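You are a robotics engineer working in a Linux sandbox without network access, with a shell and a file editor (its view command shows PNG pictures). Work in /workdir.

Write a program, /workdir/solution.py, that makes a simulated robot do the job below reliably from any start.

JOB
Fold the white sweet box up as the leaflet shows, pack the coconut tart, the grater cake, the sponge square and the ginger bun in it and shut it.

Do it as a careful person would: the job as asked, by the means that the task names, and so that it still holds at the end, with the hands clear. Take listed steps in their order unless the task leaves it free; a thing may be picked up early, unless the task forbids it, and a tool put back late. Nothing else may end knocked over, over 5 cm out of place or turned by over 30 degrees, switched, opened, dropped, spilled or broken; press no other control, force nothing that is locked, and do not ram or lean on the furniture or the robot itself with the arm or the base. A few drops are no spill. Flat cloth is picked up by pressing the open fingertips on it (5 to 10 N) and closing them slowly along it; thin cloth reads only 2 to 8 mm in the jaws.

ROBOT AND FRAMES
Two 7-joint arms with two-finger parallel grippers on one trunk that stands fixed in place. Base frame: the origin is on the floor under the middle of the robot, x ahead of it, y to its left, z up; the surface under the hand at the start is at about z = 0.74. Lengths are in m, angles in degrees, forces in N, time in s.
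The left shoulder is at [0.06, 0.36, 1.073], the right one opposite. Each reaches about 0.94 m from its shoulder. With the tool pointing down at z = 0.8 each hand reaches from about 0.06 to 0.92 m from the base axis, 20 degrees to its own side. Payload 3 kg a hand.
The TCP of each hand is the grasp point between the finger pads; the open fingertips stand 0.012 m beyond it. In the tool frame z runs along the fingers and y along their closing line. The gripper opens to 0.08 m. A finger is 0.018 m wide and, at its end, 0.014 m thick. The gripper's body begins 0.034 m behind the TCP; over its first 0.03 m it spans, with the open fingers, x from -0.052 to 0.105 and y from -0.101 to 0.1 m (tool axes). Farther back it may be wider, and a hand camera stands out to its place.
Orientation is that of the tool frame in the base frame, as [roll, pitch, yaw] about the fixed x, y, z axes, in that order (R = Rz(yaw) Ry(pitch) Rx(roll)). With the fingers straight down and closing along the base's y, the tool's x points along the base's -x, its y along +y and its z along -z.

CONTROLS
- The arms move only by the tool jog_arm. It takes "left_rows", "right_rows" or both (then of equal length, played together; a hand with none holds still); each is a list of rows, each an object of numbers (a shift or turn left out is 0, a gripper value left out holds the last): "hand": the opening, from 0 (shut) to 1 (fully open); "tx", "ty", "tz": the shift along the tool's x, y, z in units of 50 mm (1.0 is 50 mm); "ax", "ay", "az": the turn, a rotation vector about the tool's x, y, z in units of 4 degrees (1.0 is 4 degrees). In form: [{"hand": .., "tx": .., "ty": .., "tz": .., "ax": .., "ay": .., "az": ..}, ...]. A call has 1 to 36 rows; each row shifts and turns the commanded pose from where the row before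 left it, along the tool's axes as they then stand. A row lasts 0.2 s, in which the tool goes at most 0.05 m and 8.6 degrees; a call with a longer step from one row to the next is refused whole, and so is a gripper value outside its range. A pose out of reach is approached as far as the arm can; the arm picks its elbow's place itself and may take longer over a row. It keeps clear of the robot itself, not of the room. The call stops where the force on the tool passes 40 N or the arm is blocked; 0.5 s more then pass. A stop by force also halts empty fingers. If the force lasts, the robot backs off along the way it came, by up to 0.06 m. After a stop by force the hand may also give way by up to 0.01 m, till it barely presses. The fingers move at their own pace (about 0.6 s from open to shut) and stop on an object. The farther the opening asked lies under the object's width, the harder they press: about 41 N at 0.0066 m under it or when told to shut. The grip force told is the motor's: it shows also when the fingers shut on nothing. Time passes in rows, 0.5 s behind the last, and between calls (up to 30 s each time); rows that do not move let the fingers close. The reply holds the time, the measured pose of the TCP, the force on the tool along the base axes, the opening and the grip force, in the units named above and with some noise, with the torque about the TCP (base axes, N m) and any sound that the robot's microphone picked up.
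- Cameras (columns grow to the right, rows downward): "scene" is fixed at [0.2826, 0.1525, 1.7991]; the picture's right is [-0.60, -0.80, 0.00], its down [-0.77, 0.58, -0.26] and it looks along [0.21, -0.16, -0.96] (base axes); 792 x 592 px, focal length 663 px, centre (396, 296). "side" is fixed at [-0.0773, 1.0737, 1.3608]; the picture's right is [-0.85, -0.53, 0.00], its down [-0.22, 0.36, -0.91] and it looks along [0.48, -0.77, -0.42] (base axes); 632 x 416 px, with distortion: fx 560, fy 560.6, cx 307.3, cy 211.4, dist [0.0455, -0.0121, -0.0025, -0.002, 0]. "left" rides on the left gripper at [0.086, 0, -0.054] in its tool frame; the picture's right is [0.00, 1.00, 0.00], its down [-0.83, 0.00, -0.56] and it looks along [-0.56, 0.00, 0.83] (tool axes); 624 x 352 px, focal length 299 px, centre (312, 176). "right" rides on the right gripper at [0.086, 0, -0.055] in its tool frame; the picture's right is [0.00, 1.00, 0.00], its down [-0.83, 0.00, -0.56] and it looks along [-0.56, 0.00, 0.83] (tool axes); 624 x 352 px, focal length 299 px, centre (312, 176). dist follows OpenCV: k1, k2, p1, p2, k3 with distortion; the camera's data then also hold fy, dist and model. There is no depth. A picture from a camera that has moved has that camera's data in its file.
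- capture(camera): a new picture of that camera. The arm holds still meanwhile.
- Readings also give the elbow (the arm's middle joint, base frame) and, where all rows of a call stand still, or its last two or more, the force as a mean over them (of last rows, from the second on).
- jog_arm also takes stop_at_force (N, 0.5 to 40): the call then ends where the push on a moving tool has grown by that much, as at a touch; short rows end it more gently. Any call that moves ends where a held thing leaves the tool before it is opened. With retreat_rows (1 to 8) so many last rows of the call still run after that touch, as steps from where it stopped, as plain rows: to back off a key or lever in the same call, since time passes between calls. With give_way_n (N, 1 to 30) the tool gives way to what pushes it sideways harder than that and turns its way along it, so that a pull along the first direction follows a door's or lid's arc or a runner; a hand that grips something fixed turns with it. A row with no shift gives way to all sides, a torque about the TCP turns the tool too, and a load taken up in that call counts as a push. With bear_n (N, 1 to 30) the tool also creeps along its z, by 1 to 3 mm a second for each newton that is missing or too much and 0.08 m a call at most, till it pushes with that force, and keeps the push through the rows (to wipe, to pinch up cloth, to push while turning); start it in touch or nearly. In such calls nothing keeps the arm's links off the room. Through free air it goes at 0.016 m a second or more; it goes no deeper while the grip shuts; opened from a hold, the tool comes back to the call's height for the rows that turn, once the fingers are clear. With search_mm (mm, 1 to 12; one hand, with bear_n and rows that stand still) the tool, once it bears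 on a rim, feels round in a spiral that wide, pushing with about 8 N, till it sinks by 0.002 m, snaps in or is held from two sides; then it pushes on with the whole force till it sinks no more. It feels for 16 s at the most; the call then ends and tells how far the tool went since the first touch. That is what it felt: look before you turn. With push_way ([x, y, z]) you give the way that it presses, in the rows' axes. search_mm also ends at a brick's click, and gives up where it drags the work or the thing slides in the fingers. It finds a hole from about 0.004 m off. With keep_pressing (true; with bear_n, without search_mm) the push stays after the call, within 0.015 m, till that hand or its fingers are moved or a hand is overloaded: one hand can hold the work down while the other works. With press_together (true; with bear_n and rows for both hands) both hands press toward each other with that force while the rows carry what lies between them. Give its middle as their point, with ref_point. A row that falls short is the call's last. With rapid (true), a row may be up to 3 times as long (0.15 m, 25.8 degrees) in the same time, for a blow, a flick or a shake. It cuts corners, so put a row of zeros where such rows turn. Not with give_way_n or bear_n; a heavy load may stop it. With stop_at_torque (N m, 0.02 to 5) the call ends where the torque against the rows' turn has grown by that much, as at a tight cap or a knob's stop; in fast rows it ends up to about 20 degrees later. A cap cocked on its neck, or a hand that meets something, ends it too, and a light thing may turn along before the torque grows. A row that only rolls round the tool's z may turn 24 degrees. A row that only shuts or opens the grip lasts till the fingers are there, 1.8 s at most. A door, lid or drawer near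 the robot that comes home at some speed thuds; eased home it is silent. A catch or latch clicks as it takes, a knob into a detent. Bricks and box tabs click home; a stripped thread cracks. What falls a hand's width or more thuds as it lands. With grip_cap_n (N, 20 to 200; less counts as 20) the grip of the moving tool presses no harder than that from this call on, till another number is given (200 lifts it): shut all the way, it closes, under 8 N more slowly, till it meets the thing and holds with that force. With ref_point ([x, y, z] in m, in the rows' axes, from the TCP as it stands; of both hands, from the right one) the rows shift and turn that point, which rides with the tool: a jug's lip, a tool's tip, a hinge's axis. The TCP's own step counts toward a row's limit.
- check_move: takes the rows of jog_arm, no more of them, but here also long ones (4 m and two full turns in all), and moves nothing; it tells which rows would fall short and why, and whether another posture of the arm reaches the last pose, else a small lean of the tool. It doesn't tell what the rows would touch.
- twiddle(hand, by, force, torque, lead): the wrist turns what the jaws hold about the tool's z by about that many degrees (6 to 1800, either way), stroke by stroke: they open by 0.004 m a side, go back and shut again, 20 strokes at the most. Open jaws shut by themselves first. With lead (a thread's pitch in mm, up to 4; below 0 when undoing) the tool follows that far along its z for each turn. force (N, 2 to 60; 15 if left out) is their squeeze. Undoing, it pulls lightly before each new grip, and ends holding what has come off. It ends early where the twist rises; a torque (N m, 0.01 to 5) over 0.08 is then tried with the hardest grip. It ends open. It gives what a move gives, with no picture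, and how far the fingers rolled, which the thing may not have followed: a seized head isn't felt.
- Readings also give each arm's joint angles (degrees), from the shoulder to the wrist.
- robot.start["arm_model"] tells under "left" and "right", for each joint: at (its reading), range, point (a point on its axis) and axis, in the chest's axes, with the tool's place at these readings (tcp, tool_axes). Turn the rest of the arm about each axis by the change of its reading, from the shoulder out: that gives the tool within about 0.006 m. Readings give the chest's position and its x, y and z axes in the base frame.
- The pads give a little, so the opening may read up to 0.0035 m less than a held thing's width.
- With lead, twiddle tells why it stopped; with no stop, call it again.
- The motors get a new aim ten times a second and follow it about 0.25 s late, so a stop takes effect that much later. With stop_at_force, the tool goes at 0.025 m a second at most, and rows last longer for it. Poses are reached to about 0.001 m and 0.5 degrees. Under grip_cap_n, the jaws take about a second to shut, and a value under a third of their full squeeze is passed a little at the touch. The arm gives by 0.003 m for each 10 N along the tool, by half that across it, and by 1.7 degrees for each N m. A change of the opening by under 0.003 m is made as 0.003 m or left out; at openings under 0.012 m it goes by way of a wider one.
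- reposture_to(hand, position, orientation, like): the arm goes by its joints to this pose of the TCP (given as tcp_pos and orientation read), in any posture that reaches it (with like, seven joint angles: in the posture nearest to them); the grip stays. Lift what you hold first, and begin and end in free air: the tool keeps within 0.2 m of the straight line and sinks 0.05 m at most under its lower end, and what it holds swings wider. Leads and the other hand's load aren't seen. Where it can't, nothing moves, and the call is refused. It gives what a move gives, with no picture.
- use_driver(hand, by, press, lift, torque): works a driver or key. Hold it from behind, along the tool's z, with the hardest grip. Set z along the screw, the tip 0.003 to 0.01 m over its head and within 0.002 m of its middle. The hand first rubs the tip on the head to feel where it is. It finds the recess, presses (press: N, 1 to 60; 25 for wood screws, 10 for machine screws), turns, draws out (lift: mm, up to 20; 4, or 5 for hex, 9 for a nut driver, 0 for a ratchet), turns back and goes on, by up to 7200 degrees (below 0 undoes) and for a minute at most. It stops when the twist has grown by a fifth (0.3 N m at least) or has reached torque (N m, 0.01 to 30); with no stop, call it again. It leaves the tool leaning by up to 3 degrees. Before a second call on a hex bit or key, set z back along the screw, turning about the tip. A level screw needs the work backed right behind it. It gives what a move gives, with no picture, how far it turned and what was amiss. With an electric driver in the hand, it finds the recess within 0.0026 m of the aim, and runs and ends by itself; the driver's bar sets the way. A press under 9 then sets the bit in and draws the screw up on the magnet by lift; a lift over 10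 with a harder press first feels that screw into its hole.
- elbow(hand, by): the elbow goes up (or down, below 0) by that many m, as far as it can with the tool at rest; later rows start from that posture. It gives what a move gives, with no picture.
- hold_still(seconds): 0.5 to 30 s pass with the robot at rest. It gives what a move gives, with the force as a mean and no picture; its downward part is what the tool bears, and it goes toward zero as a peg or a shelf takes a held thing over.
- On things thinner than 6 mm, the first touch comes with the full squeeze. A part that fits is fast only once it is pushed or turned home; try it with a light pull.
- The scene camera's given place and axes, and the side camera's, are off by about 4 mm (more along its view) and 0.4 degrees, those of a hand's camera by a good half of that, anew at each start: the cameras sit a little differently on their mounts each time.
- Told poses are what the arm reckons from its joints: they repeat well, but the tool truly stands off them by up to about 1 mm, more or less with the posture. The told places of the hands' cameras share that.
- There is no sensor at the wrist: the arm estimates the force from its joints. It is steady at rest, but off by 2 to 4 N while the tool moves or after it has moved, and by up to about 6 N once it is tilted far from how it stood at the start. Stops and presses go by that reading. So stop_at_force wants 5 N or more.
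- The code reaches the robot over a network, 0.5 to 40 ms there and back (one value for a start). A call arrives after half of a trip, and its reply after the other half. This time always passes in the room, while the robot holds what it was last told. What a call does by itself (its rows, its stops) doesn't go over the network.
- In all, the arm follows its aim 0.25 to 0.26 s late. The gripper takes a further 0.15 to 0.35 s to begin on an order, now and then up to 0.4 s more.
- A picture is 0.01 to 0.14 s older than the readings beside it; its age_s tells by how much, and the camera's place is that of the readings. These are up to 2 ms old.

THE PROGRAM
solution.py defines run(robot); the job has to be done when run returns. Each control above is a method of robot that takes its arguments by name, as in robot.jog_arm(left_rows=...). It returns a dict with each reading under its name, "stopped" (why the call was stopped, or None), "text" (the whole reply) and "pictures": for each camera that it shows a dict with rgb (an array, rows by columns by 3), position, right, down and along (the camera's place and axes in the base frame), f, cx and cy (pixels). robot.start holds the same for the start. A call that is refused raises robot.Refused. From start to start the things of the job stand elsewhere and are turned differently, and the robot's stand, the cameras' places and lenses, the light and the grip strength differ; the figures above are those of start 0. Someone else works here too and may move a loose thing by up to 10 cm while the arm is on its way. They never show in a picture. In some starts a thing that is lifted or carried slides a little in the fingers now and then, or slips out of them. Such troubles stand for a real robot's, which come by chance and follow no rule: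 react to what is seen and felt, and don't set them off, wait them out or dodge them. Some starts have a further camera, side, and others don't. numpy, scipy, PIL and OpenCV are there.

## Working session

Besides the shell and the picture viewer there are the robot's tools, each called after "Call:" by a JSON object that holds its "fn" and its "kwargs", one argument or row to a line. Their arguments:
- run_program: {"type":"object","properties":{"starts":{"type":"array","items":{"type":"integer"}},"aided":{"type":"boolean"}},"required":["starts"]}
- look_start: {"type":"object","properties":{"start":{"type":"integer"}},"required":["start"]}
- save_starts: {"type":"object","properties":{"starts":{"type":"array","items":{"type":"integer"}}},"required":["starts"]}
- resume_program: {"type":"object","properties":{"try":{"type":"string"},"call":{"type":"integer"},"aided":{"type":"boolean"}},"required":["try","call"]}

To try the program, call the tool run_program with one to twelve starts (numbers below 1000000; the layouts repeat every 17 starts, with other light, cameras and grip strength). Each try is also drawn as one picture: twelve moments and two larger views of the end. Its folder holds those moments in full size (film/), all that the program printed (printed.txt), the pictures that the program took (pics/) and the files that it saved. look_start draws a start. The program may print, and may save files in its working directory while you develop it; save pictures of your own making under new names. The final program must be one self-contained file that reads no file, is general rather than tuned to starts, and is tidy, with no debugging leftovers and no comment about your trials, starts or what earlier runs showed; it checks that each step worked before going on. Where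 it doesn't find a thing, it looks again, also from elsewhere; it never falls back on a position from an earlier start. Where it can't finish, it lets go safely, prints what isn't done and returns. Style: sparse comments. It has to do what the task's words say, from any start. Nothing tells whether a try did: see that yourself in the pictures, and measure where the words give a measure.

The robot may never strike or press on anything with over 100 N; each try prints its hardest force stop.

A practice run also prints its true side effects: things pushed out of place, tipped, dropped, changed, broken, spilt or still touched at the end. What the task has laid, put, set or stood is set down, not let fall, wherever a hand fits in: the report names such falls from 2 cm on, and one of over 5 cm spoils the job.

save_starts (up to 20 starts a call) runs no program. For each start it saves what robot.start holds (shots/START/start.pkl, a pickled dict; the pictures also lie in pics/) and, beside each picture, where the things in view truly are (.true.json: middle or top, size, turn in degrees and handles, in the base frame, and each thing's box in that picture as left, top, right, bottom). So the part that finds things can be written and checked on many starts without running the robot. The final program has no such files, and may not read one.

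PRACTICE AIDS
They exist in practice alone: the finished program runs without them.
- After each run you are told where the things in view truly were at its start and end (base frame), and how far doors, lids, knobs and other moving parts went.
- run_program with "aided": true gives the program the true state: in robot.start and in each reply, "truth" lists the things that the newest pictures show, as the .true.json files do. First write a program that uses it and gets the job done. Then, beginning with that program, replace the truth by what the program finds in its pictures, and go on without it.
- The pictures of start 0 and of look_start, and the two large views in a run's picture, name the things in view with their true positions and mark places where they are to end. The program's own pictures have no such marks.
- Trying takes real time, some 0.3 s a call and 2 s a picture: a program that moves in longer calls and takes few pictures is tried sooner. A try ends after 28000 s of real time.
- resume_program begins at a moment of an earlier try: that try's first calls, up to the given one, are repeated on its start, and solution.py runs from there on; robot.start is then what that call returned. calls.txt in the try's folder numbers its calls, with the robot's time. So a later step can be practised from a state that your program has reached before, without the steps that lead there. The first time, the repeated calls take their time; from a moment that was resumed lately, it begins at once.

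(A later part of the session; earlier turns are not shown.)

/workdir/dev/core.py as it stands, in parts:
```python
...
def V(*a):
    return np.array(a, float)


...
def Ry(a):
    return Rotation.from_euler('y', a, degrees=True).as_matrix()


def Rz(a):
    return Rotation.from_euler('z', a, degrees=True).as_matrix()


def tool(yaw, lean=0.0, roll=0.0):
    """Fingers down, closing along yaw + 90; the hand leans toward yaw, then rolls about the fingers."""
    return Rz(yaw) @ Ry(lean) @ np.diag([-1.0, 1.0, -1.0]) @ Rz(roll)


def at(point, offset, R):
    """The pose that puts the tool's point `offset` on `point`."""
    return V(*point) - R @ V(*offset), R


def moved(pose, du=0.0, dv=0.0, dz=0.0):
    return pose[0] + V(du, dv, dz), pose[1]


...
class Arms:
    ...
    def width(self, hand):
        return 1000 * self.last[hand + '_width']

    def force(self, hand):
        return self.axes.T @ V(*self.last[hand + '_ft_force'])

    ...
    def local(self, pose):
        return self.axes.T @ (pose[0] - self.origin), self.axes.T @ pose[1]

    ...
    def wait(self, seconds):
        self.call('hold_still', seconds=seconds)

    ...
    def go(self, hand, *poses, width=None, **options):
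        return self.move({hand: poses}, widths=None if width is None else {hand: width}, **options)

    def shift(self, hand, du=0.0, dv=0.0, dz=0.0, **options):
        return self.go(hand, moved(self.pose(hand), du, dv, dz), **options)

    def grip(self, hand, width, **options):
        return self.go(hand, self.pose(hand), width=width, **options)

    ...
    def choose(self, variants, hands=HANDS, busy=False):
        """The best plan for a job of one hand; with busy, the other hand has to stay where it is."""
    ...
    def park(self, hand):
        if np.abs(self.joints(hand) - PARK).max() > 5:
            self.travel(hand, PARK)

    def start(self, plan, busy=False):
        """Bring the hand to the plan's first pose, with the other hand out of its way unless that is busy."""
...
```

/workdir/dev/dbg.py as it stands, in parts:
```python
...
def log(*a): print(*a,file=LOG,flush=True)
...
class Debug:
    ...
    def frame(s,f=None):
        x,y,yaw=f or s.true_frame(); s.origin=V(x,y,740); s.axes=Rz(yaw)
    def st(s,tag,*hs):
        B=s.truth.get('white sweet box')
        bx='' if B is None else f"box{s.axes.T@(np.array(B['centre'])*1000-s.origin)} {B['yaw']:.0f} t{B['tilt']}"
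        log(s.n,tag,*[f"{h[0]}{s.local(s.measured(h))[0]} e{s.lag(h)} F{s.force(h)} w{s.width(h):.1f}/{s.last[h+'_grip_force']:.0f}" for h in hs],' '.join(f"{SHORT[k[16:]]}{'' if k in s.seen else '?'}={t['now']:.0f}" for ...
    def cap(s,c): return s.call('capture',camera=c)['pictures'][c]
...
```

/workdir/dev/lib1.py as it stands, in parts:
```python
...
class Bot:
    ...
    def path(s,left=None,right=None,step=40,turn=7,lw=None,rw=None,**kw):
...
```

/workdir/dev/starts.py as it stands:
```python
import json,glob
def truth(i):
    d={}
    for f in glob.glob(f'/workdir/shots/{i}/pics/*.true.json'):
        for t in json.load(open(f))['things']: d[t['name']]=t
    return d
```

```bash
cd /workdir && for t in t21 t29 t30 t31 t32 t33; do echo "#### $t"; cat dev/$t.py; done
```

```text
#### t21
def main(b):
    b.frame((500.2,208,-7.3)); b.fixtures=[(V(872,54,873)+Rz(7)@V(-11,0,-9),Rz(7)@Ry(26.8),V(20,210,150))]
    b.clutter=[(b.origin,b.axes,V(130,340,50))]
    def tilt(c,t): return moved(c.pinch(90,11),163*(cosd(t)-1),0,163*sind(t))
    hold,work=b.choose_pair('right',holds([(-45,-45)],(225,),((25,180),),70),{r:[moved(c.pad(0,-6),dz=75),c.pad(0,7),c.pad(42,2)] for r in (0,180) for c in [side(1,25,r)]})
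    b.park('left'); b.press(hold,9,70); b.start(work,True); c=side(1,25,work.key)
    for k in range(3):
        b.pad_lift('left',c,b.ang('RS'),42)
        if b.ang('RS')>14: break
    else: return
    b.shift('right',dz=14,step=5); b.shift('right',-60,-25,15); b.shift('left',dz=30); b.frame(); a=b.ang('RS'); c=side(1,20,work.key)
    a,e=b.flip('left',c,a); b.swing('left',c,e,a,90); b.frame()
    p=foot(-104,-45,3,tool(225,25,180)); b.go('right',moved(p,dz=20),width=0); b.go('right',moved(p,dz=5)); b.go('right',moved(p,dz=-8),step=3)
    b.go('left',*[tilt(c,t) for t in span(0,46,8)],step=10); b.wait(3); b.st('tilt',*HANDS)
    b.go('left',*[tilt(c,t) for t in span(46,24,8)],step=15); b.shift('right',dz=30,step=6); b.shift('right',-30,-60,50)
    b.go('left',tilt(c,12),tilt(c,2),step=15); b.go('left',tilt(c,0),step=3); b.st('down','left'); b.park('right')
    b.swing('left',c,e,90,126); b.wait(4); b.swing('left',c,e,126,75); b.grip('left',30); b.shift('left',dz=60); b.st('rel'); b.frame()
    a=b.ang('LS')
    if a<10: return
    work=b.choose({r:[moved(c.bite(a,20,11),dz=70),c.bite(a,20,11),c.pinch(70,11),c.pinch(126,11)] for r in (0,180) for c in [side(-1,0,r)]})
    h=b.start(work); c=side(-1,0,work.key); a,e=b.flip(h,c,a); b.swing(h,c,e,a,126); b.wait(4); b.swing(h,c,e,126,75); b.grip(h,30); b.shift(h,dz=60); b.st('rel'); b.frame()
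    for s,k in ((-1,'LS'),(1,'RS')):
        a=b.ang(k)
        work=b.choose({r:[c.tip(a,-60),c.tip(a,0),c.tip(150,0)] for r in (0,180) for c in [side(s,0,r)]})
        h=b.start(work); b.overfold(h,side(s,0,work.key),a); b.frame()
    b.cap('side')
#### t29
def setup(b):
    b.frame(); b.fixtures=[(V(872,54,873)+Rz(7)@V(-11,0,-9),Rz(7)@Ry(26.8),V(20,210,150))]
    b.clutter=[(b.origin,b.axes,V(130,340,60))]
def ear(s,e,r,a,up=0): return riding(f'{SIDES[s]} {ENDS[e]} ear',{SIDES[s]+' side':83,f'{SIDES[s]} {ENDS[e]} ear':a},astride(s*(108+up),e*(83.5+42),90-90*s,r))
def ears(b,e):
    top=145 if e>0 else 108
    holder='right' if e>0 else 'left'
    hs=holds([(0,-174)],(-90,),((10,0),(5,180)),70) if e>0 else holds([(0,126)],(90,),((18,180),(25,0)),70)
    if e>0: ws={y:[moved(side_way(1,10,y)[0],dz=60)]+[side_way(s,10,y)[k] for s in (1,-1) for k in (0,-1)] for y in (90,-90)}
    else: ws={r:[ear(1,e,r,0,60),ear(1,e,r,0),ear(1,e,r,70),ear(1,e,r,top)] for r in (90,-90)}
    hold,work=b.choose_pair(holder,hs,ws)
    b.park(work.hand); b.press(hold,7,70); h=work.hand
    if e>0:
      b.start(work,True)
      for s in (1,-1):
        w=side_way(s,10,work.key,157)
        b.go(h,moved(w[0],dz=45),width=0); b.go(h,w[0]); b.go(h,*w[1:],step=10)
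        b.wait(4); b.st('held',h); b.go(h,*w[-2:0:-1],moved(w[1],8*s),step=15); b.shift(h,dz=45); b.st('rel')
    for s in (1,-1):
        work=b.choose({r:[ear(s,e,r,0,60),ear(s,e,r,0),ear(s,e,r,70),ear(s,e,r,top)] for r in (90,-90)},(h,),True); b.start(work,True); r=work.key
        b.go(h,ear(s,e,r,-5,30),width=36); b.go(h,ear(s,e,r,-5)); b.grip(h,0)
        b.go(h,*[ear(s,e,r,a) for a in span(-10,75,8)],turn=8.3)
        b.go(h,*[ear(s,e,r,a) for a in span(75,top,8)],turn=8.3)
        b.wait(3)
        b.go(h,*[ear(s,e,r,a) for a in span(top,top*.6,8)],turn=8.3); b.grip(h,20); b.go(h,ear(s,e,r,top*.6,60)); b.st('rel')
    if e>0: b.unpress(holder); b.frame()
def front(b):
    def carry(r,f,t): return moved(riding('inner',{'front':f,'top':t},astride(0,-177,-90,r+90)),dz=1)
    ws={r:[moved(c.pad(0,-5),dz=75),c.pad(0,7),c.bite(25,22,11),carry(r,0,68),carry(r,78,32),F.pose(0,30,0)] for r in (0,180) for c,F in [(Crease(0,-135.5,-90,52.5,r),Crease(0,-86.5,-90,101.5,r))]}
    work=b.choose(ws,('right',),True); h=b.start(work,True); r=work.key; c=Crease(0,-135.5,-90,52.5,r)
    for k in range(3):
        b.stroke(h,c,60); a=b.ang('WT')+b.ang('IW')
        if a>18: break
    b.shift(h,dz=20)
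    b.flip(h,c,a)
    for k in (.25,.5,.75,1):
        b.go(h,*[carry(r,78*q,68-36*q) for q in (k-.17,k-.08,k)],step=8,turn=5); b.st('carry',h)
    b.wait(3); b.go(h,*[carry(r,f,32) for f in span(78,46,8)],step=10); b.grip(h,30); b.shift(h,dz=30); b.st('rel',h)
    c=Crease(0,-86.5,-90,101.5,r)
    B=lambda v,z: c.pose(-86.5-v,z-1.5,0,-26)
    b.go(h,B(-165,110),width=52); b.go(h,B(-165,62)); b.st('behind',h)
    for p in ((-100,68),(-70,68),(-52,58),(-47,48),(-50,36),(-56,27)):
        b.go(h,B(*p),step=8); b.st(f'roll{p}',h)
    b.cap('side'); b.cap('right')
    b.go(h,c.pose(-2,26.5,0),width=0,step=1.5); b.st('pinch',*HANDS); b.wait(2)
    b.cap('side'); b.grip(h,30); b.st('open'); b.shift(h,dz=70); b.unpress('left'); b.st('rel'); b.cap('side')
def main(b):
    setup(b); ears(b,1); ears(b,-1); front(b)
#### t30
def setup(b):
    b.frame(); b.fixtures=[(V(872,54,873)+Rz(7)@V(-11,0,-9),Rz(7)@Ry(26.8),V(20,210,150))]
    b.clutter=[(b.origin,b.axes,V(130,340,60))]
def front(b):
    hs=holds([(0,126)],(90,),((18,180),(25,0)),70)
    def carry(r,f,t): return moved(riding('inner',{'front':f,'top':t},astride(0,-177,-90,r+90)),dz=1)
    ws={r:[moved(c.pad(0,-5),dz=75),c.pad(0,7),c.bite(25,22,11),carry(r,0,68),carry(r,78,32),F.pose(0,30,0)] for r in (0,180) for c,F in [(Crease(0,-135.5,-90,52.5,r),Crease(0,-86.5,-90,101.5,r))]}
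    hold,work=b.choose_pair('left',hs,ws); r=work.key
    b.park('right'); b.press(hold,7,70); h=b.start(work,True); c=Crease(0,-135.5,-90,52.5,r)
    for k in range(3):
        b.stroke(h,c,60); a=b.ang('WT')+b.ang('IW')
        if a>18: break
    b.shift(h,dz=20)
    b.flip(h,c,a)
    for k in (.25,.5,.75,1):
        b.go(h,*[carry(r,78*q,68-36*q) for q in (k-.17,k-.08,k)],step=8,turn=5); b.st('carry',h)
    b.wait(3); b.go(h,*[carry(r,f,32) for f in span(78,46,8)],step=10); b.grip(h,30); b.shift(h,dz=30); b.st('rel',h)
    c=Crease(0,-86.5,-90,101.5,r)
    B=lambda v,z: c.pose(-86.5-v,z-1.5,0,-26)
    b.go(h,B(-165,110),width=52); b.go(h,B(-165,62)); b.st('behind',h)
    for p in ((-100,68),(-70,68),(-52,58),(-47,48),(-50,36),(-56,27)):
        b.go(h,B(*p),step=8); b.st(f'roll{p}',h)
    b.cap('side'); b.cap('right')
    b.go(h,c.pose(-2,26.5,0),width=0,step=1.5); b.st('pinch',*HANDS); b.wait(2)
    b.cap('side'); b.grip(h,30); b.st('open'); b.shift(h,dz=70); b.unpress('left'); b.st('rel'); b.cap('side')
def main(b):
    setup(b); b.unpress('left'); front(b)
#### t31
def setup(b):
    b.frame(); b.fixtures=[(V(872,54,873)+Rz(7)@V(-11,0,-9),Rz(7)@Ry(26.8),V(20,210,150))]
    b.clutter=[(b.origin,b.axes,V(130,340,60))]
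def spot(f,t,d):
    top=min(t-14,90)
    return riding('inner',{'front':f,'top':top,'inner':t-top},(V(0,-135.5-d,0),np.eye(3)))[0]
def main(b):
    setup(b); h='right'; r=0
    b.aim['left']=b.world(moved(b.pose('left'),dz=-6.6))
    c=Crease(0,-86.5,-90,101.5,r)
    B=lambda v,z: c.pose(-86.5-v,z-1.5,0,-26)
    def P(f,t,d):
        p=spot(f,t,d); return B(p[1]-(14 if f+t<180 else 0),p[2])
    b.go(h,moved(P(38,32,45),dv=-14,dz=30),width=52); b.go(h,moved(P(38,32,45),dv=-14)); b.st('behind',h)
    for p in ((38,32,45),(50,60,45),(62,80,45),(74,95,44),(82,108,30),(86,130,30),(88,155,29)):
        b.go(h,P(*p),step=6); b.st(f'roll{p}',h)
    b.cap('side'); b.cap('right')
    b.go(h,c.pose(-2,21,0),width=0,step=1.5); b.st('pinch',*HANDS); b.wait(2)
    b.cap('side'); b.grip(h,30); b.st('open'); b.shift(h,dz=70); b.unpress('left'); b.st('rel'); b.cap('side')
#### t32
def setup(b):
    b.frame(); b.fixtures=[(V(872,54,873)+Rz(7)@V(-11,0,-9),Rz(7)@Ry(26.8),V(20,210,150))]
    b.clutter=[(b.origin,b.axes,V(130,340,60))]
def main(b):
    setup(b); h='right'; r=0
    b.aim['left']=b.world(moved(b.pose('left'),dz=-6.6))
    c=Crease(0,-86.5,-90,101.5,r)
    C=lambda v,z: c.pose(-86.5-v,z-1.5,0)
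    b.go(h,C(-87,31),width=40); b.st('w40',h)
    b.go(h,C(-82,31),width=30); b.st('w30',h)
    b.go(h,C(-80,31),width=22); b.st('w22',h)
    b.unpress('left'); b.st('free',h)
    b.go(h,C(-81,14),step=4); b.st('deep',h)
    b.go(h,C(-83.5,14),width=0); b.st('pinch',h); b.wait(2); b.st('pinch',h)
    b.cap('side'); b.grip(h,30); b.st('open'); b.shift(h,dz=90); b.st('rel'); b.cap('side'); b.cap('right')
#### t33
def setup(b):
    b.frame(); b.fixtures=[(V(872,54,873)+Rz(7)@V(-11,0,-9),Rz(7)@Ry(26.8),V(20,210,150))]
    b.clutter=[(b.origin,b.axes,V(130,340,60))]
def pry(c,a,w0,press):
    x0=c.length-w0-14
    dx,dz=c.length*cosd(a)+1.5*sind(a)-x0, c.length*sind(a)-1.5*cosd(a)-1.5+0.5
    lean=-np.degrees(np.arctan2(dz,dx))
    return c.pose(x0,1.5-press,lean,-(np.hypot(dx,dz)+14)/2)
def main(b):
    setup(b); h='right'
    R=b.pose(h)[1]
    b.go(h,(V(0,-83.5,70),R),width=0); b.go(h,(V(0,-83.5,59),R),step=2); b.wait(3); b.st('top',h); log(b.last['text'][-300:], list(b.last.keys()))
    b.shift(h,dz=60); b.st('rel'); b.park(h); b.frame()
    h='left'
    work=b.choose({r:[moved(pry(c,0,74,0),dz=70),pry(c,0,74,0),pry(c,55,74,0)] for r in (0,180) for c in [Crease(77,230,0,41,r)]},(h,)); b.start(work)
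    c=Crease(77,230,0,41,work.key)
    p=c.pose(41+4,-1,2.2,37)
    b.go(h,moved(p,dz=6),width=74); b.go(h,p,step=3); b.st('low',h)
    b.go(h,c.pose(41-1.5,-1,2.2,37),step=3); b.st('touch',h); b.frame()
    b.go(h,pry(c,0,74,8),step=3); b.st('press',h)
    b.grip(h,0,grip_cap_n=20); b.st('squeeze',h)
    for a in (8,16,28,40,55):
        b.go(h,pry(c,a,74,8),turn=2); b.st(f'pry{a}',h)
    b.wait(2); b.grip(h,80); b.st('open',h); b.shift(h,dz=10,step=3); b.st('up',h); b.cap('side')
```

```bash
cd /workdir && for t in t45 t47 t49 t51; do echo "#### $t"; cat dev/$t.py; done; cat dev/off.py lg.sh mk.sh
```

```text
#### t45
def setup(b):
    b.frame(); b.fixtures=[(V(872,54,873)+Rz(7)@V(-11,0,-9),Rz(7)@Ry(26.8),V(20,210,150))]
    b.clutter=[(b.origin,b.axes,V(130,340,60))]
def about(pose,point,R): return V(*point)+R@(pose[0]-V(*point)),R@pose[1]
def tipped(pose,t): return about(pose,(0,-88,0),Rx(t))
def flatten(b,h,c,depth,a=122,top=170):
    def spot(t,lean,push,w=16,r=c.length-11): return c.pose(r*cosd(t)+1.5*sind(t),r*sind(t)-1.5*cosd(t)-push,lean,w/2)
    r=c.length-depth
    b.shift(h,dz=-4,step=3); b.st('pressed',h)
    b.go(h,spot(a+2,90-a,3,8,r),width=8,step=3); b.st('w8',h)
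    b.go(h,spot(132,-31,4,8,r+3),spot(142,-26,5,8),step=3); b.st('142',h)
    b.go(h,spot(150,-12,5),*[spot(t,0,4) for t in span(150,top,6)],width=16,step=4); b.wait(4); b.st('flat',h)
    b.go(h,*[spot(t,0,0) for t in span(top,135,12)],step=6); b.shift(h,dz=90,step=15); b.st('rel',h)
def flap(r,bw,out=0): return riding('flap',{'back':bw},astride(0,327+out,90,r+90))
def behind(total,r,push=0):
    lean=np.interp(total,(20,50,90,180),(76,60,35,15)); R=tool(90,lean)
    p,P=riding('lid',{'back':min(total,90),'lid':max(0,total-90)},(V(0,135.5+r,push),np.eye(3)))
    return at(p,(9*np.sign(P[:,2]@R[:,0]),0,12),R)
def beh(total,r,push=0,roll=180):
    lean=np.interp(total,(20,50,90,130,180),(76,60,35,25,10)); R=tool(90,lean)
    lid=np.interp(total,(40,90,140,180),(4,20,50,90))
    p,P=riding('lid',{'back':total-lid,'lid':lid},(V(0,135.5+r,push),np.eye(3)))
    return at(p,(9*np.sign(P[:,2]@R[:,0]),0,12),R)
def main(b):
    setup(b); h='left'; D=15
    hs={(l,r):[moved(g,dz=60),g,tipped(g,20),moved(g,du=70)] for l in (20,) for r in (0,) for g in [about(Crease(0,-83.5,-90,50,r).pose(0,26,0),(0,-83.5,40),Ry(-l))]}
    b.park('left'); hold=b.choose(hs,('right',)); g=hold.poses[1]
    b.start(hold); b.grip('right',34); b.go('right',g); b.grip('right',0)
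    def tip(t): b.go('right',tipped(moved(g,dz=1 if t else -1),t),turn=4)
    b.go('right',tipped(moved(g,dz=4),4),tipped(moved(g,du=70,dz=4),4),moved(g,du=70,dz=-1),step=15); b.origin=b.origin+b.axes@V(70,0,0); b.clutter=[(b.origin,b.axes,V(130,340,60))]
    b.cap('side'); b.st('moved','right')
    for u,v,yaw,L,top in ((0,298,90,40,166),(77,235,0,41,122),(-77,235,180,41,122)):
        W=lambda r: Crease(u,v,yaw,L,r)
        work=b.choose({r:[c.pose(35,130,0),c.pinch(70,D),c.pinch(122,D),c.pose(-30,5,0)] for r in (0,180) for c in [W(r)]},(h,),True)
        b.start(work,True); c=W(work.key); b.grip(h,50); tip(12)
        p=c.pinch(70,D); o=c.axes[:,0]
        def out(d,dz): return moved(p,*(o*d+V(0,0,dz)))
        b.go(h,out(16,70),out(16,0),step=15)
        b.go(h,out(8,0),step=4)
        b.go(h,out(4,0),width=28,step=3); b.st('half',h)
        b.move({'right':[g],h:[p]},step=6,turn=4,widths={h:0}); b.wait(0.5); b.st('down',*HANDS)
        b.swing(h,c,D,70,122)
        if top>125: flatten(b,h,c,D,top=top)
        else: b.wait(4); b.swing(h,c,D,122,75); b.grip(h,30); b.shift(h,dz=90); b.st('rel')
    b.cap('side')
    work=b.choose({0:[moved(beh(24,140),dv=60,dz=-10),beh(24,140),beh(55,140),beh(92,140)]},(h,),True)
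    b.start(work,True); b.grip(h,0); tip(18); b.go(h,moved(beh(24,140),dz=-10)); b.st('under',h); tip(0); b.st('on',h)
    b.go(h,*[beh(t,140) for t in span(24,84,6)]); b.st('raised',*HANDS); b.cap('side')
    b.grip('right',34); b.shift('right',dz=70)
    hs={0:[moved(g,dz=60),g] for g in [at((0,-88,51),(0,0,12),tool(-90,35,180))]}
    hold=b.choose(hs,('right',),True); b.start(hold,True); g=hold.poses[1]
    b.go('right',moved(g,dz=6),width=40); b.go('right',moved(g,dz=-4),step=3); b.st('hold','right')
    for t in (100,110,120,130,140,150):
        b.go(h,beh(t,130),step=8); b.st(str(t),*HANDS); b.cap('side')
#### t47
def setup(b):
    b.frame(); b.fixtures=[(V(872,54,873)+Rz(7)@V(-11,0,-9),Rz(7)@Ry(26.8),V(20,210,150))]
    b.clutter=[(b.origin,b.axes,V(130,340,60))]
def about(pose,point,R): return V(*point)+R@(pose[0]-V(*point)),R@pose[1]
def tipped(pose,t): return about(pose,(0,-88,0),Rx(t))
def flatten(b,h,c,depth,a=122,top=170):
    def spot(t,lean,push,w=16,r=c.length-11): return c.pose(r*cosd(t)+1.5*sind(t),r*sind(t)-1.5*cosd(t)-push,lean,w/2)
    r=c.length-depth
    b.shift(h,dz=-4,step=3); b.st('pressed',h)
    b.go(h,spot(a+2,90-a,3,8,r),width=8,step=3); b.st('w8',h)
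    b.go(h,spot(132,-31,4,8,r+3),spot(142,-26,5,8),step=3); b.st('142',h)
    b.go(h,spot(150,-12,5),*[spot(t,0,4) for t in span(150,top,6)],width=16,step=4); b.wait(4); b.st('flat',h)
    b.go(h,*[spot(t,0,0) for t in span(top,135,12)],step=6); b.shift(h,dz=90,step=15); b.st('rel',h)
def flap(r,bw,out=0): return riding('flap',{'back':bw},astride(0,327+out,90,r+90))
def behind(total,r,push=0):
    lean=np.interp(total,(20,50,90,180),(76,60,35,15)); R=tool(90,lean)
    p,P=riding('lid',{'back':min(total,90),'lid':max(0,total-90)},(V(0,135.5+r,push),np.eye(3)))
    return at(p,(9*np.sign(P[:,2]@R[:,0]),0,12),R)
def tip2(pose,t): return moved(tipped(pose,t),dz=t)
def beh(total,t=0,push=0):
    lean=np.interp(total+t,(35,55,90,130,180),(55,45,30,22,8)); R=tool(90,lean)
    lid=np.interp(total,(0,40,90,140,180),(0,8,20,50,90)); r=np.interp(total,(0,90,140,180),(130,148,140,135))
    p,P=tip2(riding('lid',{'back':total-lid,'lid':lid},(V(0,135.5+r,push),np.eye(3))),t)
    return at(p-9*abs(P[:,2]@R[:,0])*P[:,2],(0,0,12),R)
def ear(s,e,r,a,up=0): return riding(f'{SIDES[s]} {ENDS[e]} ear',{SIDES[s]+' side':89,f'{SIDES[s]} {ENDS[e]} ear':a},astride(s*(110+up),e*(83.5+50),90-90*s,r))
def rim(b,busy=True):
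    hs={0:[moved(g,dz=60),g] for g in [at((0,-88,51),(0,0,12),tool(-90,35,180))]}
    hold=b.choose(hs,('right',),True); b.start(hold,True); g=hold.poses[1]
    b.go('right',moved(g,dz=6),width=40); b.go('right',moved(g,dz=-4),step=3); b.st('hold','right')
def main(b):
    setup(b); h='left'; b.frame((568,203.5,-6.2)); b.clutter=[(b.origin,b.axes,V(130,340,60))]; g=b.pose('right'); q=b.joints('right')
    b.grip('right',34); b.shift('right',dz=70); q=b.joints('right'); rim(b); e=1; top=158
    for s in (1,-1):
        work=b.choose({r:[ear(s,e,r,82,60),ear(s,e,r,82),ear(s,e,r,top)] for r in (90,-90)},(h,),True); b.start(work,True); r=work.key
        b.go(h,ear(s,e,r,82,30),width=30); b.go(h,ear(s,e,r,82)); b.grip(h,0)
        b.go(h,*[ear(s,e,r,a) for a in span(82,top,8)],turn=8.3)
        b.wait(3); b.st('top',h)
        b.go(h,*[ear(s,e,r,a) for a in span(top,92,8)],turn=8.3); b.grip(h,20); b.go(h,ear(s,e,r,92,60)); b.st('rel')
    b.unpress('right'); b.park('left'); b.travel('right',q,moved(g,dz=70)); b.grip('right',34); b.go('right',g); b.grip('right',0)
    work=b.choose({0:[moved(beh(-22,30),dv=50,dz=20),beh(-22,30),beh(8,30),beh(45),beh(84)]},(h,),True)
    b.start(work,True); b.grip(h,0); b.go('right',*[tip2(g,t) for t in span(0,30,5)]); b.go(h,beh(-22,30),step=15); b.st('under',h)
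    b.go(h,*[beh(t,30) for t in span(-22,8,5)]); b.st('touch',h)
    b.move({'right':[tip2(g,t) for t in span(30,0,4)],h:[beh(45-t*37/30,t) for t in span(30,0,4)]},step=15); b.shift('right',dz=-1); b.st('on',h); b.cap('side')
    b.go(h,*[beh(t) for t in span(45,84,6)]); b.st('raised',*HANDS); b.cap('side')
    b.grip('right',34); b.shift('right',dz=70); rim(b)
    for t in (100,110,120,130,140,150):
        b.go(h,beh(t),step=8); b.st(str(t),*HANDS); b.cap('side')
#### t49
def setup(b):
    b.frame(); b.fixtures=[(V(872,54,873)+Rz(7)@V(-11,0,-9),Rz(7)@Ry(26.8),V(20,210,150))]
    b.clutter=[(b.origin,b.axes,V(130,340,60))]
def about(pose,point,R): return V(*point)+R@(pose[0]-V(*point)),R@pose[1]
def tipped(pose,t): return about(pose,(0,-88,0),Rx(t))
def flatten(b,h,c,depth,a=122,top=170):
    def spot(t,lean,push,w=16,r=c.length-11): return c.pose(r*cosd(t)+1.5*sind(t),r*sind(t)-1.5*cosd(t)-push,lean,w/2)
    r=c.length-depth
    b.shift(h,dz=-4,step=3); b.st('pressed',h)
    b.go(h,spot(a+2,90-a,3,8,r),width=8,step=3); b.st('w8',h)
    b.go(h,spot(132,-31,4,8,r+3),spot(142,-26,5,8),step=3); b.st('142',h)
    b.go(h,spot(150,-12,5),*[spot(t,0,4) for t in span(150,top,6)],width=16,step=4); b.wait(4); b.st('flat',h)
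    b.go(h,*[spot(t,0,0) for t in span(top,135,12)],step=6); b.shift(h,dz=90,step=15); b.st('rel',h)
def flap(r,bw,out=0): return riding('flap',{'back':bw},astride(0,327+out,90,r+90))
def behind(total,r,push=0):
    lean=np.interp(total,(20,50,90,180),(76,60,35,15)); R=tool(90,lean)
    p,P=riding('lid',{'back':min(total,90),'lid':max(0,total-90)},(V(0,135.5+r,push),np.eye(3)))
    return at(p,(9*np.sign(P[:,2]@R[:,0]),0,12),R)
def tip2(pose,t): return moved(tipped(pose,t),dz=t)
def beh(total,t=0,push=0):
    lean=np.interp(total+t,(35,55,90,130,180),(55,45,30,22,8)); R=tool(90,lean)
    lid=np.interp(total,(0,40,90,140,180),(0,8,20,50,90)); r=np.interp(total,(0,90,140,180),(130,148,140,135))
    p,P=tip2(riding('lid',{'back':total-lid,'lid':lid},(V(0,135.5+r,push),np.eye(3))),t)
    return at(p-9*abs(P[:,2]@R[:,0])*P[:,2],(0,0,12),R)
def ear(s,e,r,a,up=0): return riding(f'{SIDES[s]} {ENDS[e]} ear',{SIDES[s]+' side':89,f'{SIDES[s]} {ENDS[e]} ear':a},astride(s*(110+up),e*(83.5+50),90-90*s,r))
def rim(b,busy=True):
    hs={0:[moved(g,dz=60),g] for g in [at((0,-88,51),(0,0,12),tool(-90,35,180))]}
    hold=b.choose(hs,('right',),True); b.start(hold,True); g=hold.poses[1]
    b.go('right',moved(g,dz=6),width=40); b.go('right',moved(g,dz=-4),step=3); b.st('hold','right')
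def cheek(s,bw,lid,u,lean,roll,r=143,d=28):
    p,_=riding('lid',{'back':bw,'lid':lid},(V(0,135.5+r,1.5+d),np.eye(3)))
    return at(p+V(s*u,0,-4),(9*(1 if roll==0 else -1),0,12),tool(90-90*s,lean,roll))
def both_(b,ways):
    best=None
    A=[p for p in b.plans('left',ways(1)) if p.room>0]; B=[p for p in b.plans('right',ways(-1)) if p.room>0]
    for a in A:
        for c in B:
            room=min(a.room,c.room)
            ia=np.linspace(0,len(a.body)-1,5).round().astype(int); ic=np.linspace(0,len(c.body)-1,5).round().astype(int)
            room=min(room,arm_gap(a.body[ia],c.body[ic]).min()-10); m=b.merit(room,a.cost+c.cost)
            if not best or m>best[0]: best=(m,a,c); a.shared=room
    return best[1:]
def main(b):
    setup(b); h='left'; b.frame((568,203.5,-6.2)); b.clutter=[(b.origin,b.axes,V(130,340,60)),(b.origin+b.axes@V(0,150,100),b.axes,V(100,80,110))]
    b.aim['right']=b.world(moved(b.pose('right'),dz=-4))
    b.wait(3); b.go(h,*[beh(t) for t in span(130,50,8)]); b.st('rest'); b.shift(h,dv=50,dz=60); b.unpress('right'); b.park('left')
    g=Crease(0,-83.5,-90,50,0).pose(0,26,0); T=lambda p: moved(about(p,(0,0,0),Rz(26)),5,-35)
    hold=b.choose({0:[moved(g,dz=70),g,T(g)]},('right',),True); b.start(hold,True); b.grip('right',34); b.go('right',g); b.grip('right',0)
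    b.go('right',moved(g,dz=6),moved(T(g),dz=6),T(g),step=15,turn=4); b.grip('right',34); b.shift('right',dz=70); b.cap('side'); b.frame(); b.st('moved')
    b.clutter=[(b.origin,b.axes,V(90,90,60)),(b.origin+b.axes@V(0,150,100),b.axes,V(100,80,110))]
    lid=b.ang('LID'); p=b.local((1000*V(*b.truth['white sweet box lid']['pivot']),np.eye(3)))[0]; bw=np.degrees(np.arctan2(p[2]-1.5,p[1]-86.5)); log('rest',bw,lid)
    L,R=both_(b,lambda s:{(lean,roll):[moved(cheek(s,bw,lid,115,lean,roll),dz=40),cheek(s,bw,lid,77,lean,roll),cheek(s,80,40,77,lean,roll),cheek(s,88,72,77,lean,roll)] for lean in (15,25) for roll in (180,0)})
    b.start(R); b.start(L,True)
    def P(bw,lid,u): return {'left':cheek(1,bw,lid,u,*L.key),'right':cheek(-1,bw,lid,u,*R.key)}
    def mv(*ps,**k): b.move({h:[p[h] for p in ps] for h in HANDS},**k)
    mv(P(bw,lid,115),widths={'left':0,'right':0}); mv(P(bw,lid,76),step=6); b.st('squeeze',*HANDS); b.cap('side')
    for x,y in ((62,28),(75,36),(82,46),(86,58),(88,72)):
        mv(P(x,y,76),step=8); b.cap('side'); b.st(f'{x},{y}',*HANDS)
    mv(P(88,72,100),step=8); b.st('free',*HANDS); b.cap('side'); b.wait(5); b.st('5s')
#### t51
def setup(b):
    b.frame(); b.fixtures=[(V(872,54,873)+Rz(7)@V(-11,0,-9),Rz(7)@Ry(26.8),V(20,210,150))]
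    b.clutter=[(b.origin,b.axes,V(130,340,60))]
def about(pose,point,R): return V(*point)+R@(pose[0]-V(*point)),R@pose[1]
def tipped(pose,t): return about(pose,(0,-88,0),Rx(t))
def flatten(b,h,c,depth,a=122,top=170):
    def spot(t,lean,push,w=16,r=c.length-11): return c.pose(r*cosd(t)+1.5*sind(t),r*sind(t)-1.5*cosd(t)-push,lean,w/2)
    r=c.length-depth
    b.shift(h,dz=-4,step=3); b.st('pressed',h)
    b.go(h,spot(a+2,90-a,3,8,r),width=8,step=3); b.st('w8',h)
    b.go(h,spot(132,-31,4,8,r+3),spot(142,-26,5,8),step=3); b.st('142',h)
    b.go(h,spot(150,-12,5),*[spot(t,0,4) for t in span(150,top,6)],width=16,step=4); b.wait(4); b.st('flat',h)
    b.go(h,*[spot(t,0,0) for t in span(top,135,12)],step=6); b.shift(h,dz=90,step=15); b.st('rel',h)
def flap(r,bw,out=0): return riding('flap',{'back':bw},astride(0,327+out,90,r+90))
def behind(total,r,push=0):
    lean=np.interp(total,(20,50,90,180),(76,60,35,15)); R=tool(90,lean)
    p,P=riding('lid',{'back':min(total,90),'lid':max(0,total-90)},(V(0,135.5+r,push),np.eye(3)))
    return at(p,(9*np.sign(P[:,2]@R[:,0]),0,12),R)
def tip2(pose,t): return moved(tipped(pose,t),dz=t)
def beh(total,t=0,push=0):
    lean=np.interp(total+t,(35,55,90,130,180),(55,45,30,22,8)); R=tool(90,lean)
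    lid=np.interp(total,(0,40,90,140,180),(0,8,20,50,90)); r=np.interp(total,(0,90,140,180),(130,148,140,135))
    p,P=tip2(riding('lid',{'back':total-lid,'lid':lid},(V(0,135.5+r,push),np.eye(3))),t)
    return at(p-9*abs(P[:,2]@R[:,0])*P[:,2],(0,0,12),R)
def ear(s,e,r,a,up=0): return riding(f'{SIDES[s]} {ENDS[e]} ear',{SIDES[s]+' side':89,f'{SIDES[s]} {ENDS[e]} ear':a},astride(s*(110+up),e*(83.5+50),90-90*s,r))
def rim(b,busy=True):
    hs={0:[moved(g,dz=60),g] for g in [at((0,-88,51),(0,0,12),tool(-90,35,180))]}
    hold=b.choose(hs,('right',),True); b.start(hold,True); g=hold.poses[1]
    b.go('right',moved(g,dz=6),width=40); b.go('right',moved(g,dz=-4),step=3); b.st('hold','right')
def cheek(s,bw,lid,u,lean,roll,r=118,d=27):
    p,_=riding('lid',{'back':bw,'lid':lid},(V(0,135.5+r,1.5+d),np.eye(3)))
    return at(p+V(s*u,0,-4),(9*(1 if roll==0 else -1),0,12),tool(90-90*s,lean,roll))
def both_(b,ways):
    best=None
    A=[p for p in b.plans('left',ways(1)) if p.room>0]; B=[p for p in b.plans('right',ways(-1)) if p.room>0]
    for a in A:
        for c in B:
            room=min(a.room,c.room)
            ia=np.linspace(0,len(a.body)-1,5).round().astype(int); ic=np.linspace(0,len(c.body)-1,5).round().astype(int)
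            room=min(room,arm_gap(a.body[ia],c.body[ic]).min()-10); m=b.merit(room,a.cost+c.cost)
            if not best or m>best[0]: best=(m,a,c); a.shared=room
    return best[1:]
def main(b):
    setup(b); b.frame((570,167.7,20))
    b.clutter=[(b.origin,b.axes,V(90,90,60)),(b.origin+b.axes@V(0,150,100),b.axes,V(100,80,110))]
    lid=17; bw=43
    L,R=both_(b,lambda s:{(lean,roll):[moved(cheek(s,bw,lid,115,lean,roll),dz=40),cheek(s,bw,lid,77,lean,roll),cheek(s,80,40,77,lean,roll),cheek(s,88,72,77,lean,roll)] for lean in (15,25) for roll in (180,0)})
    b.start(R); b.start(L,True)
    def P(bw,lid,u): return {'left':cheek(1,bw,lid,u,*L.key),'right':cheek(-1,bw,lid,u,*R.key)}
    def mv(*ps,**k): b.move({h:[p[h] for p in ps] for h in HANDS},**k)
    mv(P(bw,lid,115),widths={'left':0,'right':0}); mv(P(bw,lid,96)); mv(P(bw,lid,86),step=3); b.st('half',*HANDS); mv(P(bw,lid,76),step=3); b.st('squeeze',*HANDS); b.cap('side')
    for x,y in ((62,28),(75,36),(82,46),(86,58),(88,72)):
        mv(P(x,y,76),step=8); b.cap('side'); b.st(f'{x},{y}',*HANDS)
    mv(P(88,72,100),step=8); b.st('free',*HANDS); b.cap('side'); b.wait(5); b.st('5s')
import sys,pickle,time,json; sys.path.insert(0,'/workdir/dev')
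from starts import truth
exec(open('/workdir/dev/core.py').read()); exec(open("/workdir/dev/box.py").read()); exec(open("/workdir/dev/steps.py").read())
np.set_printoptions(suppress=True, precision=1, linewidth=200)
BOX=[(533,143,5),(382,224,-16),(517,191,50),(500,208,-7),(650,253,14),(615,233,-31),(603,341,6),(593,156,24),(594,172,26),(636,156,10),(635,219,5),(574,115,11),(570,195,19),(597,219,11),(564,172,41),(601,178,-2),(609,234,-19)]
def slab(x,y,yaw):
    Z=Rz(yaw+90); return (V(x,y,873)+Z@V(-29+18,0,-9),Z@Ry(26.8),V(20,210,150))
def bot(i):
    class R: start=pickle.load(open(f'/workdir/shots/{i}/start.pkl','rb'))
    a=Folder(R); x,y,yaw=BOX[i]; a.origin=V(x,y,740); a.axes=Rz(yaw)
    L=truth(i).get('leaflet')
    if L: a.fixtures=[slab(L['centre'][0]*1000,L['centre'][1]*1000,L['yaw'])]
    return a
def pair(name,holder,hs,ws,idx=range(17)):
    out=[]
    for i in idx:
        try: h,w=bot(i).choose_pair(holder,hs,ws); out.append(f'{i}:{h.shared:.0f}{h.key[2:] if isinstance(h.key,tuple) else h.key}{w.key}'.replace(' ',''))
        except Trouble: out.append(f'{i}:--')
    print(name,' '.join(out),flush=True)
def single(name,ws,hands=HANDS):
    out=[]
    for i in range(17):
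        try: p=bot(i).choose(ws,hands); out.append(f'{i}:{p.hand[0]}{p.room:.0f}/{p.key}'.replace(' ',''))
        except Trouble: out.append(f'{i}:--')
    print(name,' '.join(out),flush=True)
#!/bin/sh
cd /workdir; d=$(ls -d runs/* | tail -1); echo $d; cut -c1-${1:-220} $d/log.txt; grep -A12 Traceback $d/printed.txt | tail -12; date +%T
#!/bin/sh
cd /workdir; cat dev/core.py dev/box.py dev/steps.py dev/dbg.py dev/$1.py > solution.py
```

View /workdir/start0/pics/000_scene.png

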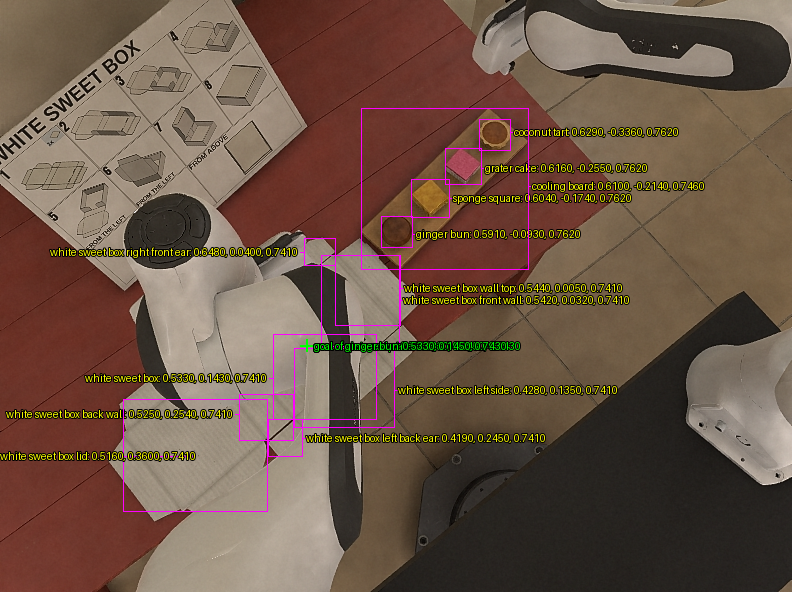

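```bash
cd /workdir && python - <<'E'
import sys; sys.path.insert(0,'dev')
from starts import truth
for n in ('coconut tart','grater cake','sponge square','ginger bun','cooling board'):
    print(n,sorted({tuple(truth(i)[n]['size']) for i in range(17) if n in truth(i)}))
print(truth(3)['coconut tart'],truth(3)['grater cake'], truth(3)['white sweet box lid'])
E
cat > dev/t52.py <<'E'
def setup(b):
    b.fixtures=[(V(872,54,873)+Rz(7)@V(-11,0,-9),Rz(7)@Ry(26.8),V(20,210,150))]
def main(b):
    setup(b); b.frame((570,167.7,20)); h='right'
    b.clutter=[(b.origin,b.axes,V(90,90,60)),(b.origin+b.axes@V(0,150,100),b.axes,V(100,80,110))]
    b.park('left'); b.cap('scene')
    for name,w,(u,v) in (('coconut tart',52,(34,36)),('grater cake',42,(-34,36)),('sponge square',44,(34,-32)),('ginger bun',52,(-34,-32))):
        T=b.truth[name]; c=b.local((1000*V(*T['centre']),np.eye(3)))[0]; y0=T['yaw']-20; log(name,T['centre'],T['yaw'],T['size'])
        yd=(45 if u*v>0 else -45)
        var={}
        for k in range(2):
            for j in range(2):
                g=(V(c[0],c[1],12+9+12),tool((y0 if w<50 else 20)+180*k)); d=(V(u,v,3+9+12),tool(yd+180*j))
                if v>0 and d[1][1,0]>0: continue
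                var[k,j]=[moved(g,dz=70),g,moved(g,dz=70),moved(d,dz=80),d]
        p=b.choose(var,(h,)); b.start(p); g,d=p.poses[1],p.poses[-1]
        b.grip(h,66); b.go(h,g,step=15)
        for x in (w+1,w,w-1,w-2,w-3):
            b.grip(h,x); b.wait(0.5); log(x,'%.2f %.2f'%(b.width(h),b.last[h+'_grip_force']))
            if b.last[h+'_grip_force']>2.5: break
            b.grip(h,w+5)
        b.wait(1); f0=b.force(h); b.go(h,p.poses[2],step=10); b.wait(1); log('lift',f0,b.force(h),'%.2f %.2f'%(b.width(h),b.last[h+'_grip_force']),b.truth[name]['centre'])
        b.go(h,p.poses[3],step=25); b.go(h,moved(d,dz=8),step=15); b.go(h,moved(d,dz=.5),step=3); b.st('down',h); b.grip(h,w+6); b.shift(h,dz=80,step=20); b.cap('side')
        log(name,b.local((1000*V(*b.truth[name]['centre']),np.eye(3)))[0])
    b.st('end')
E
./mk.sh t52
```

```text
coconut tart [(0.052, 0.052, 0.02)]
grater cake [(0.046, 0.042, 0.02)]
sponge square [(0.047, 0.044, 0.02)]
ginger bun [(0.052, 0.052, 0.02)]
cooling board [(0.095, 0.325, 0.012)]Traceback (most recent call last):
  File "<stdin>", line 5, in <module>
KeyError: 'white sweet box lid'
```

Call:
{"fn": "resume_program", "kwargs": {
  "try": "076_start3",
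  "call": 305,
  "aided": true
}}

```text
start 3: the program ran to its end; ended at 651 s after 101 calls; force stops 0; side effects: none; picture: runs/079_start3/film.png
truly, at the start (base frame, m): white sweet box middle [0.5, 0.208, 0.741], turned -7.0 degrees; coconut tart middle [0.635, -0.133, 0.762], turned 162.0 degrees; white sweet box inside top [0.501, 0.21, 0.743], turned -7.0 degrees; grater cake middle [0.609, -0.211, 0.762], turned 166.0 degrees; sponge square middle [0.583, -0.288, 0.762], turned 157.0 degrees; ginger bun middle [0.557, -0.366, 0.762], turned 162.0 degrees; cooling board middle [0.596, -0.249, 0.746], turned 162.0 degrees; white sweet box right side middle [0.606, 0.195, 0.741], turned to 0.0 degrees (shut 90.0, open 0.0); white sweet box right back ear middle [0.62, 0.304, 0.741], turned to 0.0 degrees (shut 90.0, open 0.0); white sweet box right front ear middle [0.592, 0.083, 0.741], turned to -0.0 degrees (shut 90.0, open 0.0); leaflet middle [0.872, 0.054, 0.873], turned -83.0 degrees; white sweet box back wall middle [0.514, 0.318, 0.741], turned to -0.0 degrees (shut 90.0, open 0.0); white sweet box front wall middle [0.486, 0.098, 0.741], turned to -0.0 degrees (shut 90.0, open 0.0); white sweet box wall top middle [0.483, 0.07, 0.741], turned to -0.0 degrees (shut 90.0, open 0.0); white sweet box right lid wing middle [0.623, 0.415, 0.741], turned to 0.0 degrees (shut 90.0, open 0.0); white sweet box inner wall middle [0.48, 0.043, 0.741], turned to 0.0 degrees (shut 90.0, open 0.0)
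truly, at the end (base frame, m): white sweet box middle [0.57, 0.168, 0.741], turned 20.0 degrees; coconut tart middle [0.636, -0.133, 0.762], turned 164.0 degrees; white sweet box inside top [0.57, 0.17, 0.743], turned 20.0 degrees; grater cake middle [0.526, 0.19, 0.753], turned 155.0 degrees; sponge square middle [0.613, 0.15, 0.753], turned 155.0 degrees; ginger bun middle [0.557, -0.366, 0.762], turned 161.0 degrees; white sweet box wall top middle [0.598, 0.089, 0.791], turned to 81.7 degrees (shut 90.0, open 0.0); white sweet box left front ear middle [0.549, 0.072, 0.766], turned to 89.6 degrees (shut 90.0, open 0.0); white sweet box inner wall middle [0.597, 0.093, 0.767], turned to 97.4 degrees (shut 90.0, open 0.0); white sweet box left side middle [0.493, 0.141, 0.766], turned to 89.1 degrees (shut 90.0, open 0.0); white sweet box front wall middle [0.599, 0.086, 0.766], turned to 89.5 degrees (shut 90.0, open 0.0); white sweet box left back ear middle [0.491, 0.228, 0.766], turned to 90.6 degrees (shut 90.0, open 0.0); white sweet box right side middle [0.648, 0.196, 0.766], turned to 88.8 degrees (shut 90.0, open 0.0); white sweet box right back ear middle [0.594, 0.265, 0.767], turned to 90.0 degrees (shut 90.0, open 0.0); white sweet box back wall middle [0.535, 0.267, 0.758], turned to 43.2 degrees (shut 90.0, open 0.0); white sweet box left lid wing middle [0.441, 0.281, 0.857], turned to 68.9 degrees (shut 90.0, open 0.0)
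truly, parts that move: white sweet box right side turns from 90 (shut) to 0 (open) degrees: 0 at the start, 0 to 88.9 on the way, 88.8 at the end; white sweet box right back ear turns from 90 (shut) to 0 (open) degrees: 0 at the start, 0 to 90 on the way, 90 at the end; white sweet box right front ear turns from 90 (shut) to 0 (open) degrees: -0 at the start, -0 to -0 on the way, -0 at the end; white sweet box back wall turns from 90 (shut) to 0 (open) degrees: -0 at the start, -0 to 43.2 on the way, 43.2 at the end; white sweet box front wall turns from 90 (shut) to 0 (open) degrees: -0 at the start, -0 to 89.5 on the way, 89.5 at the end; white sweet box wall top turns from 90 (shut) to 0 (open) degrees: -0 at the start, -0 to 81.7 on the way, 81.7 at the end; white sweet box right lid wing turns from 90 (shut) to 0 (open) degrees: 0 at the start, 0 to 69.2 on the way, 69.2 at the end; white sweet box inner wall turns from 90 (shut) to 0 (open) degrees: 0 at the start, 0 to 97.4 on the way, 97.4 at the end
```

```bash
cd /workdir && ./lg.sh 200 | sed -E 's/([LR][BFS]|WT|IW|FW)\??=[0-9]* //g'
```

```text
runs/079_start3
coconut tart [0.635, -0.133, 0.762] 162.0 [0.052, 0.052, 0.02]
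1 plan right (0, 0) room 60/99 [ 20.  30.   1. 112.  -1.  38. -18.]
53 53.10 0.00
52 52.10 0.10
51 51.20 0.40
50 48.20 1.50
17 jog_arm TEXT [] STOP stopped in row 1 (right hand): the held thing left the tool; the commanded pose is now the measured one
49 49.80 2.20
lift [1.9 0.  0.9] [ 0.9  0.7 -2.2] 56.80 0.10 [0.636, -0.133, 0.762]
26 down r[33.9 35.9 25.1] e[-0.1 -0.1  0.6] F[2.6 0.5 2.6] w56.8/0 BW=43 LID=17 LW?=69 FL?=100 RW=69 box[0.1 0.3 1. ] 20 t0
coconut tart [ -40.8 -305.1   22. ]
grater cake [0.609, -0.211, 0.762] 166.0 [0.046, 0.042, 0.02]
29 plan right (0, 1) room 60/99 [  11.   24.    4.  123.   -3.   33. -149.]
43 42.60 0.00
42 41.90 0.60
41 40.90 0.80
40 40.60 2.70
lift [0.9 1.8 1.5] [ 2.9  0.7 -2. ] 40.60 2.80 [0.608, -0.211, 0.831]
49 down r[-33.6  36.3  27.2] e[0.4 0.3 2.7] F[ 0.4 -0.4  5.2] w40.6/2 BW=43 LID=17 LW=69 FL?=100 RW?=69 box[0.1 0.3 1. ] 20 t0
grater cake [-33.7  36.   13. ]
sponge square [0.583, -0.288, 0.762] 157.0 [0.047, 0.044, 0.02]
52 plan right (0, 1) room 60/99 [   5.   19.    2.  132.   -2.   29. -148.]
45 44.60 0.00
44 43.90 1.80
43 43.60 3.10
lift [3.1 1.1 1.5] [ 0.5  0.2 -2. ] 43.60 2.50 [0.583, -0.288, 0.831]
69 down r[ 34.1 -31.9  25.2] e[0.1 0.1 0.7] F[1.9 1.3 1.7] w43.6/2 BW=43 LID=17 LW=69 FL?=100 RW=69 box[0.1 0.3 1. ] 20 t0
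sponge square [ 34.4 -31.3  13. ]
ginger bun [0.557, -0.366, 0.762] 162.0 [0.052, 0.052, 0.02]
72 plan right (0, 0) room 60/99 [ -3.  15.   3. 138.  -1.  27. -40.]
53 52.50 0.10
52 52.50 0.00
51 50.50 0.50
85 jog_arm TEXT [] STOP stopped in row 1 (right hand): the held thing left the tool; the commanded pose is now the measured one
50 49.80 0.40
89 jog_arm TEXT [] STOP stopped in row 1 (right hand): the held thing left the tool; the commanded pose is now the measured one
49 48.80 1.10
lift [ 0.2 -0.7  1.1] [ 1.6 -0.5 -0.6] 56.80 0.00 [0.557, -0.366, 0.762]
98 down r[-34.7 -32.4  25. ] e[-0.7 -0.4  0.5] F[ 0.6 -1.5  0.6] w56.8/0 BW=43 LID=17 LW=69 FL=100 RW=69 box[0.1 0.3 1. ] 20 t0
ginger bun [-194.8 -497.1   22. ]
101 end BW=43 LID=17 LW=69 FL=100 RW=69 box[0.1 0.3 1. ] 20 t0
09:19:19
```

```bash
cd /workdir && cat > dev/t53.py <<'E'
def main(b):
    b.fixtures=[(V(872,54,873)+Rz(7)@V(-11,0,-9),Rz(7)@Ry(26.8),V(20,210,150))]
    b.frame((570,167.7,20)); h='right'
    b.clutter=[(b.origin,b.axes,V(90,90,60)),(b.origin+b.axes@V(0,150,100),b.axes,V(100,80,110))]
    b.park('left'); b.cap('scene')
    def rd(x):
        b.grip(h,x); o=['%.1f/%.1f'%(b.width(h),b.last[h+'_grip_force'])]
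        for k in range(2): b.wait(0.5); o.append('%.1f/%.1f'%(b.width(h),b.last[h+'_grip_force']))
        return f'{x}: '+' '.join(o)
    for x in (60,52,49,46,55,50,47,44): log(rd(x))
    c=b.local((1000*V(*b.truth['sponge square']['centre']),np.eye(3)))[0]
    p=b.choose({0:[at(c+V(-150,0,45),(86,0,-54),tool(160,75,0))]},(h,)) if 0 else None
    for name,w in (('coconut tart',52),('grater cake',42),('sponge square',44),('ginger bun',52)):
        T=b.truth[name]; c=b.local((1000*V(*T['centre']),np.eye(3)))[0]; y0=T['yaw']-20; log(name)
        var={k:[moved(g,dz=70),g] for k in range(2) for g in [(V(c[0],c[1],12+6+12),tool((y0 if w<50 else 142)+180*k))]}
        p=b.choose(var,(h,)); b.start(p); g=p.poses[1]
        b.grip(h,66); b.cap('right'); b.go(h,g,step=15)
        for x in (w+3,w,w-3,w-6)+((w-9,) if w>50 else ()): log(rd(x))
        b.grip(h,66); b.go(h,p.poses[0]); b.cap('right')
E
./mk.sh t53
```

```text
(no output)
```

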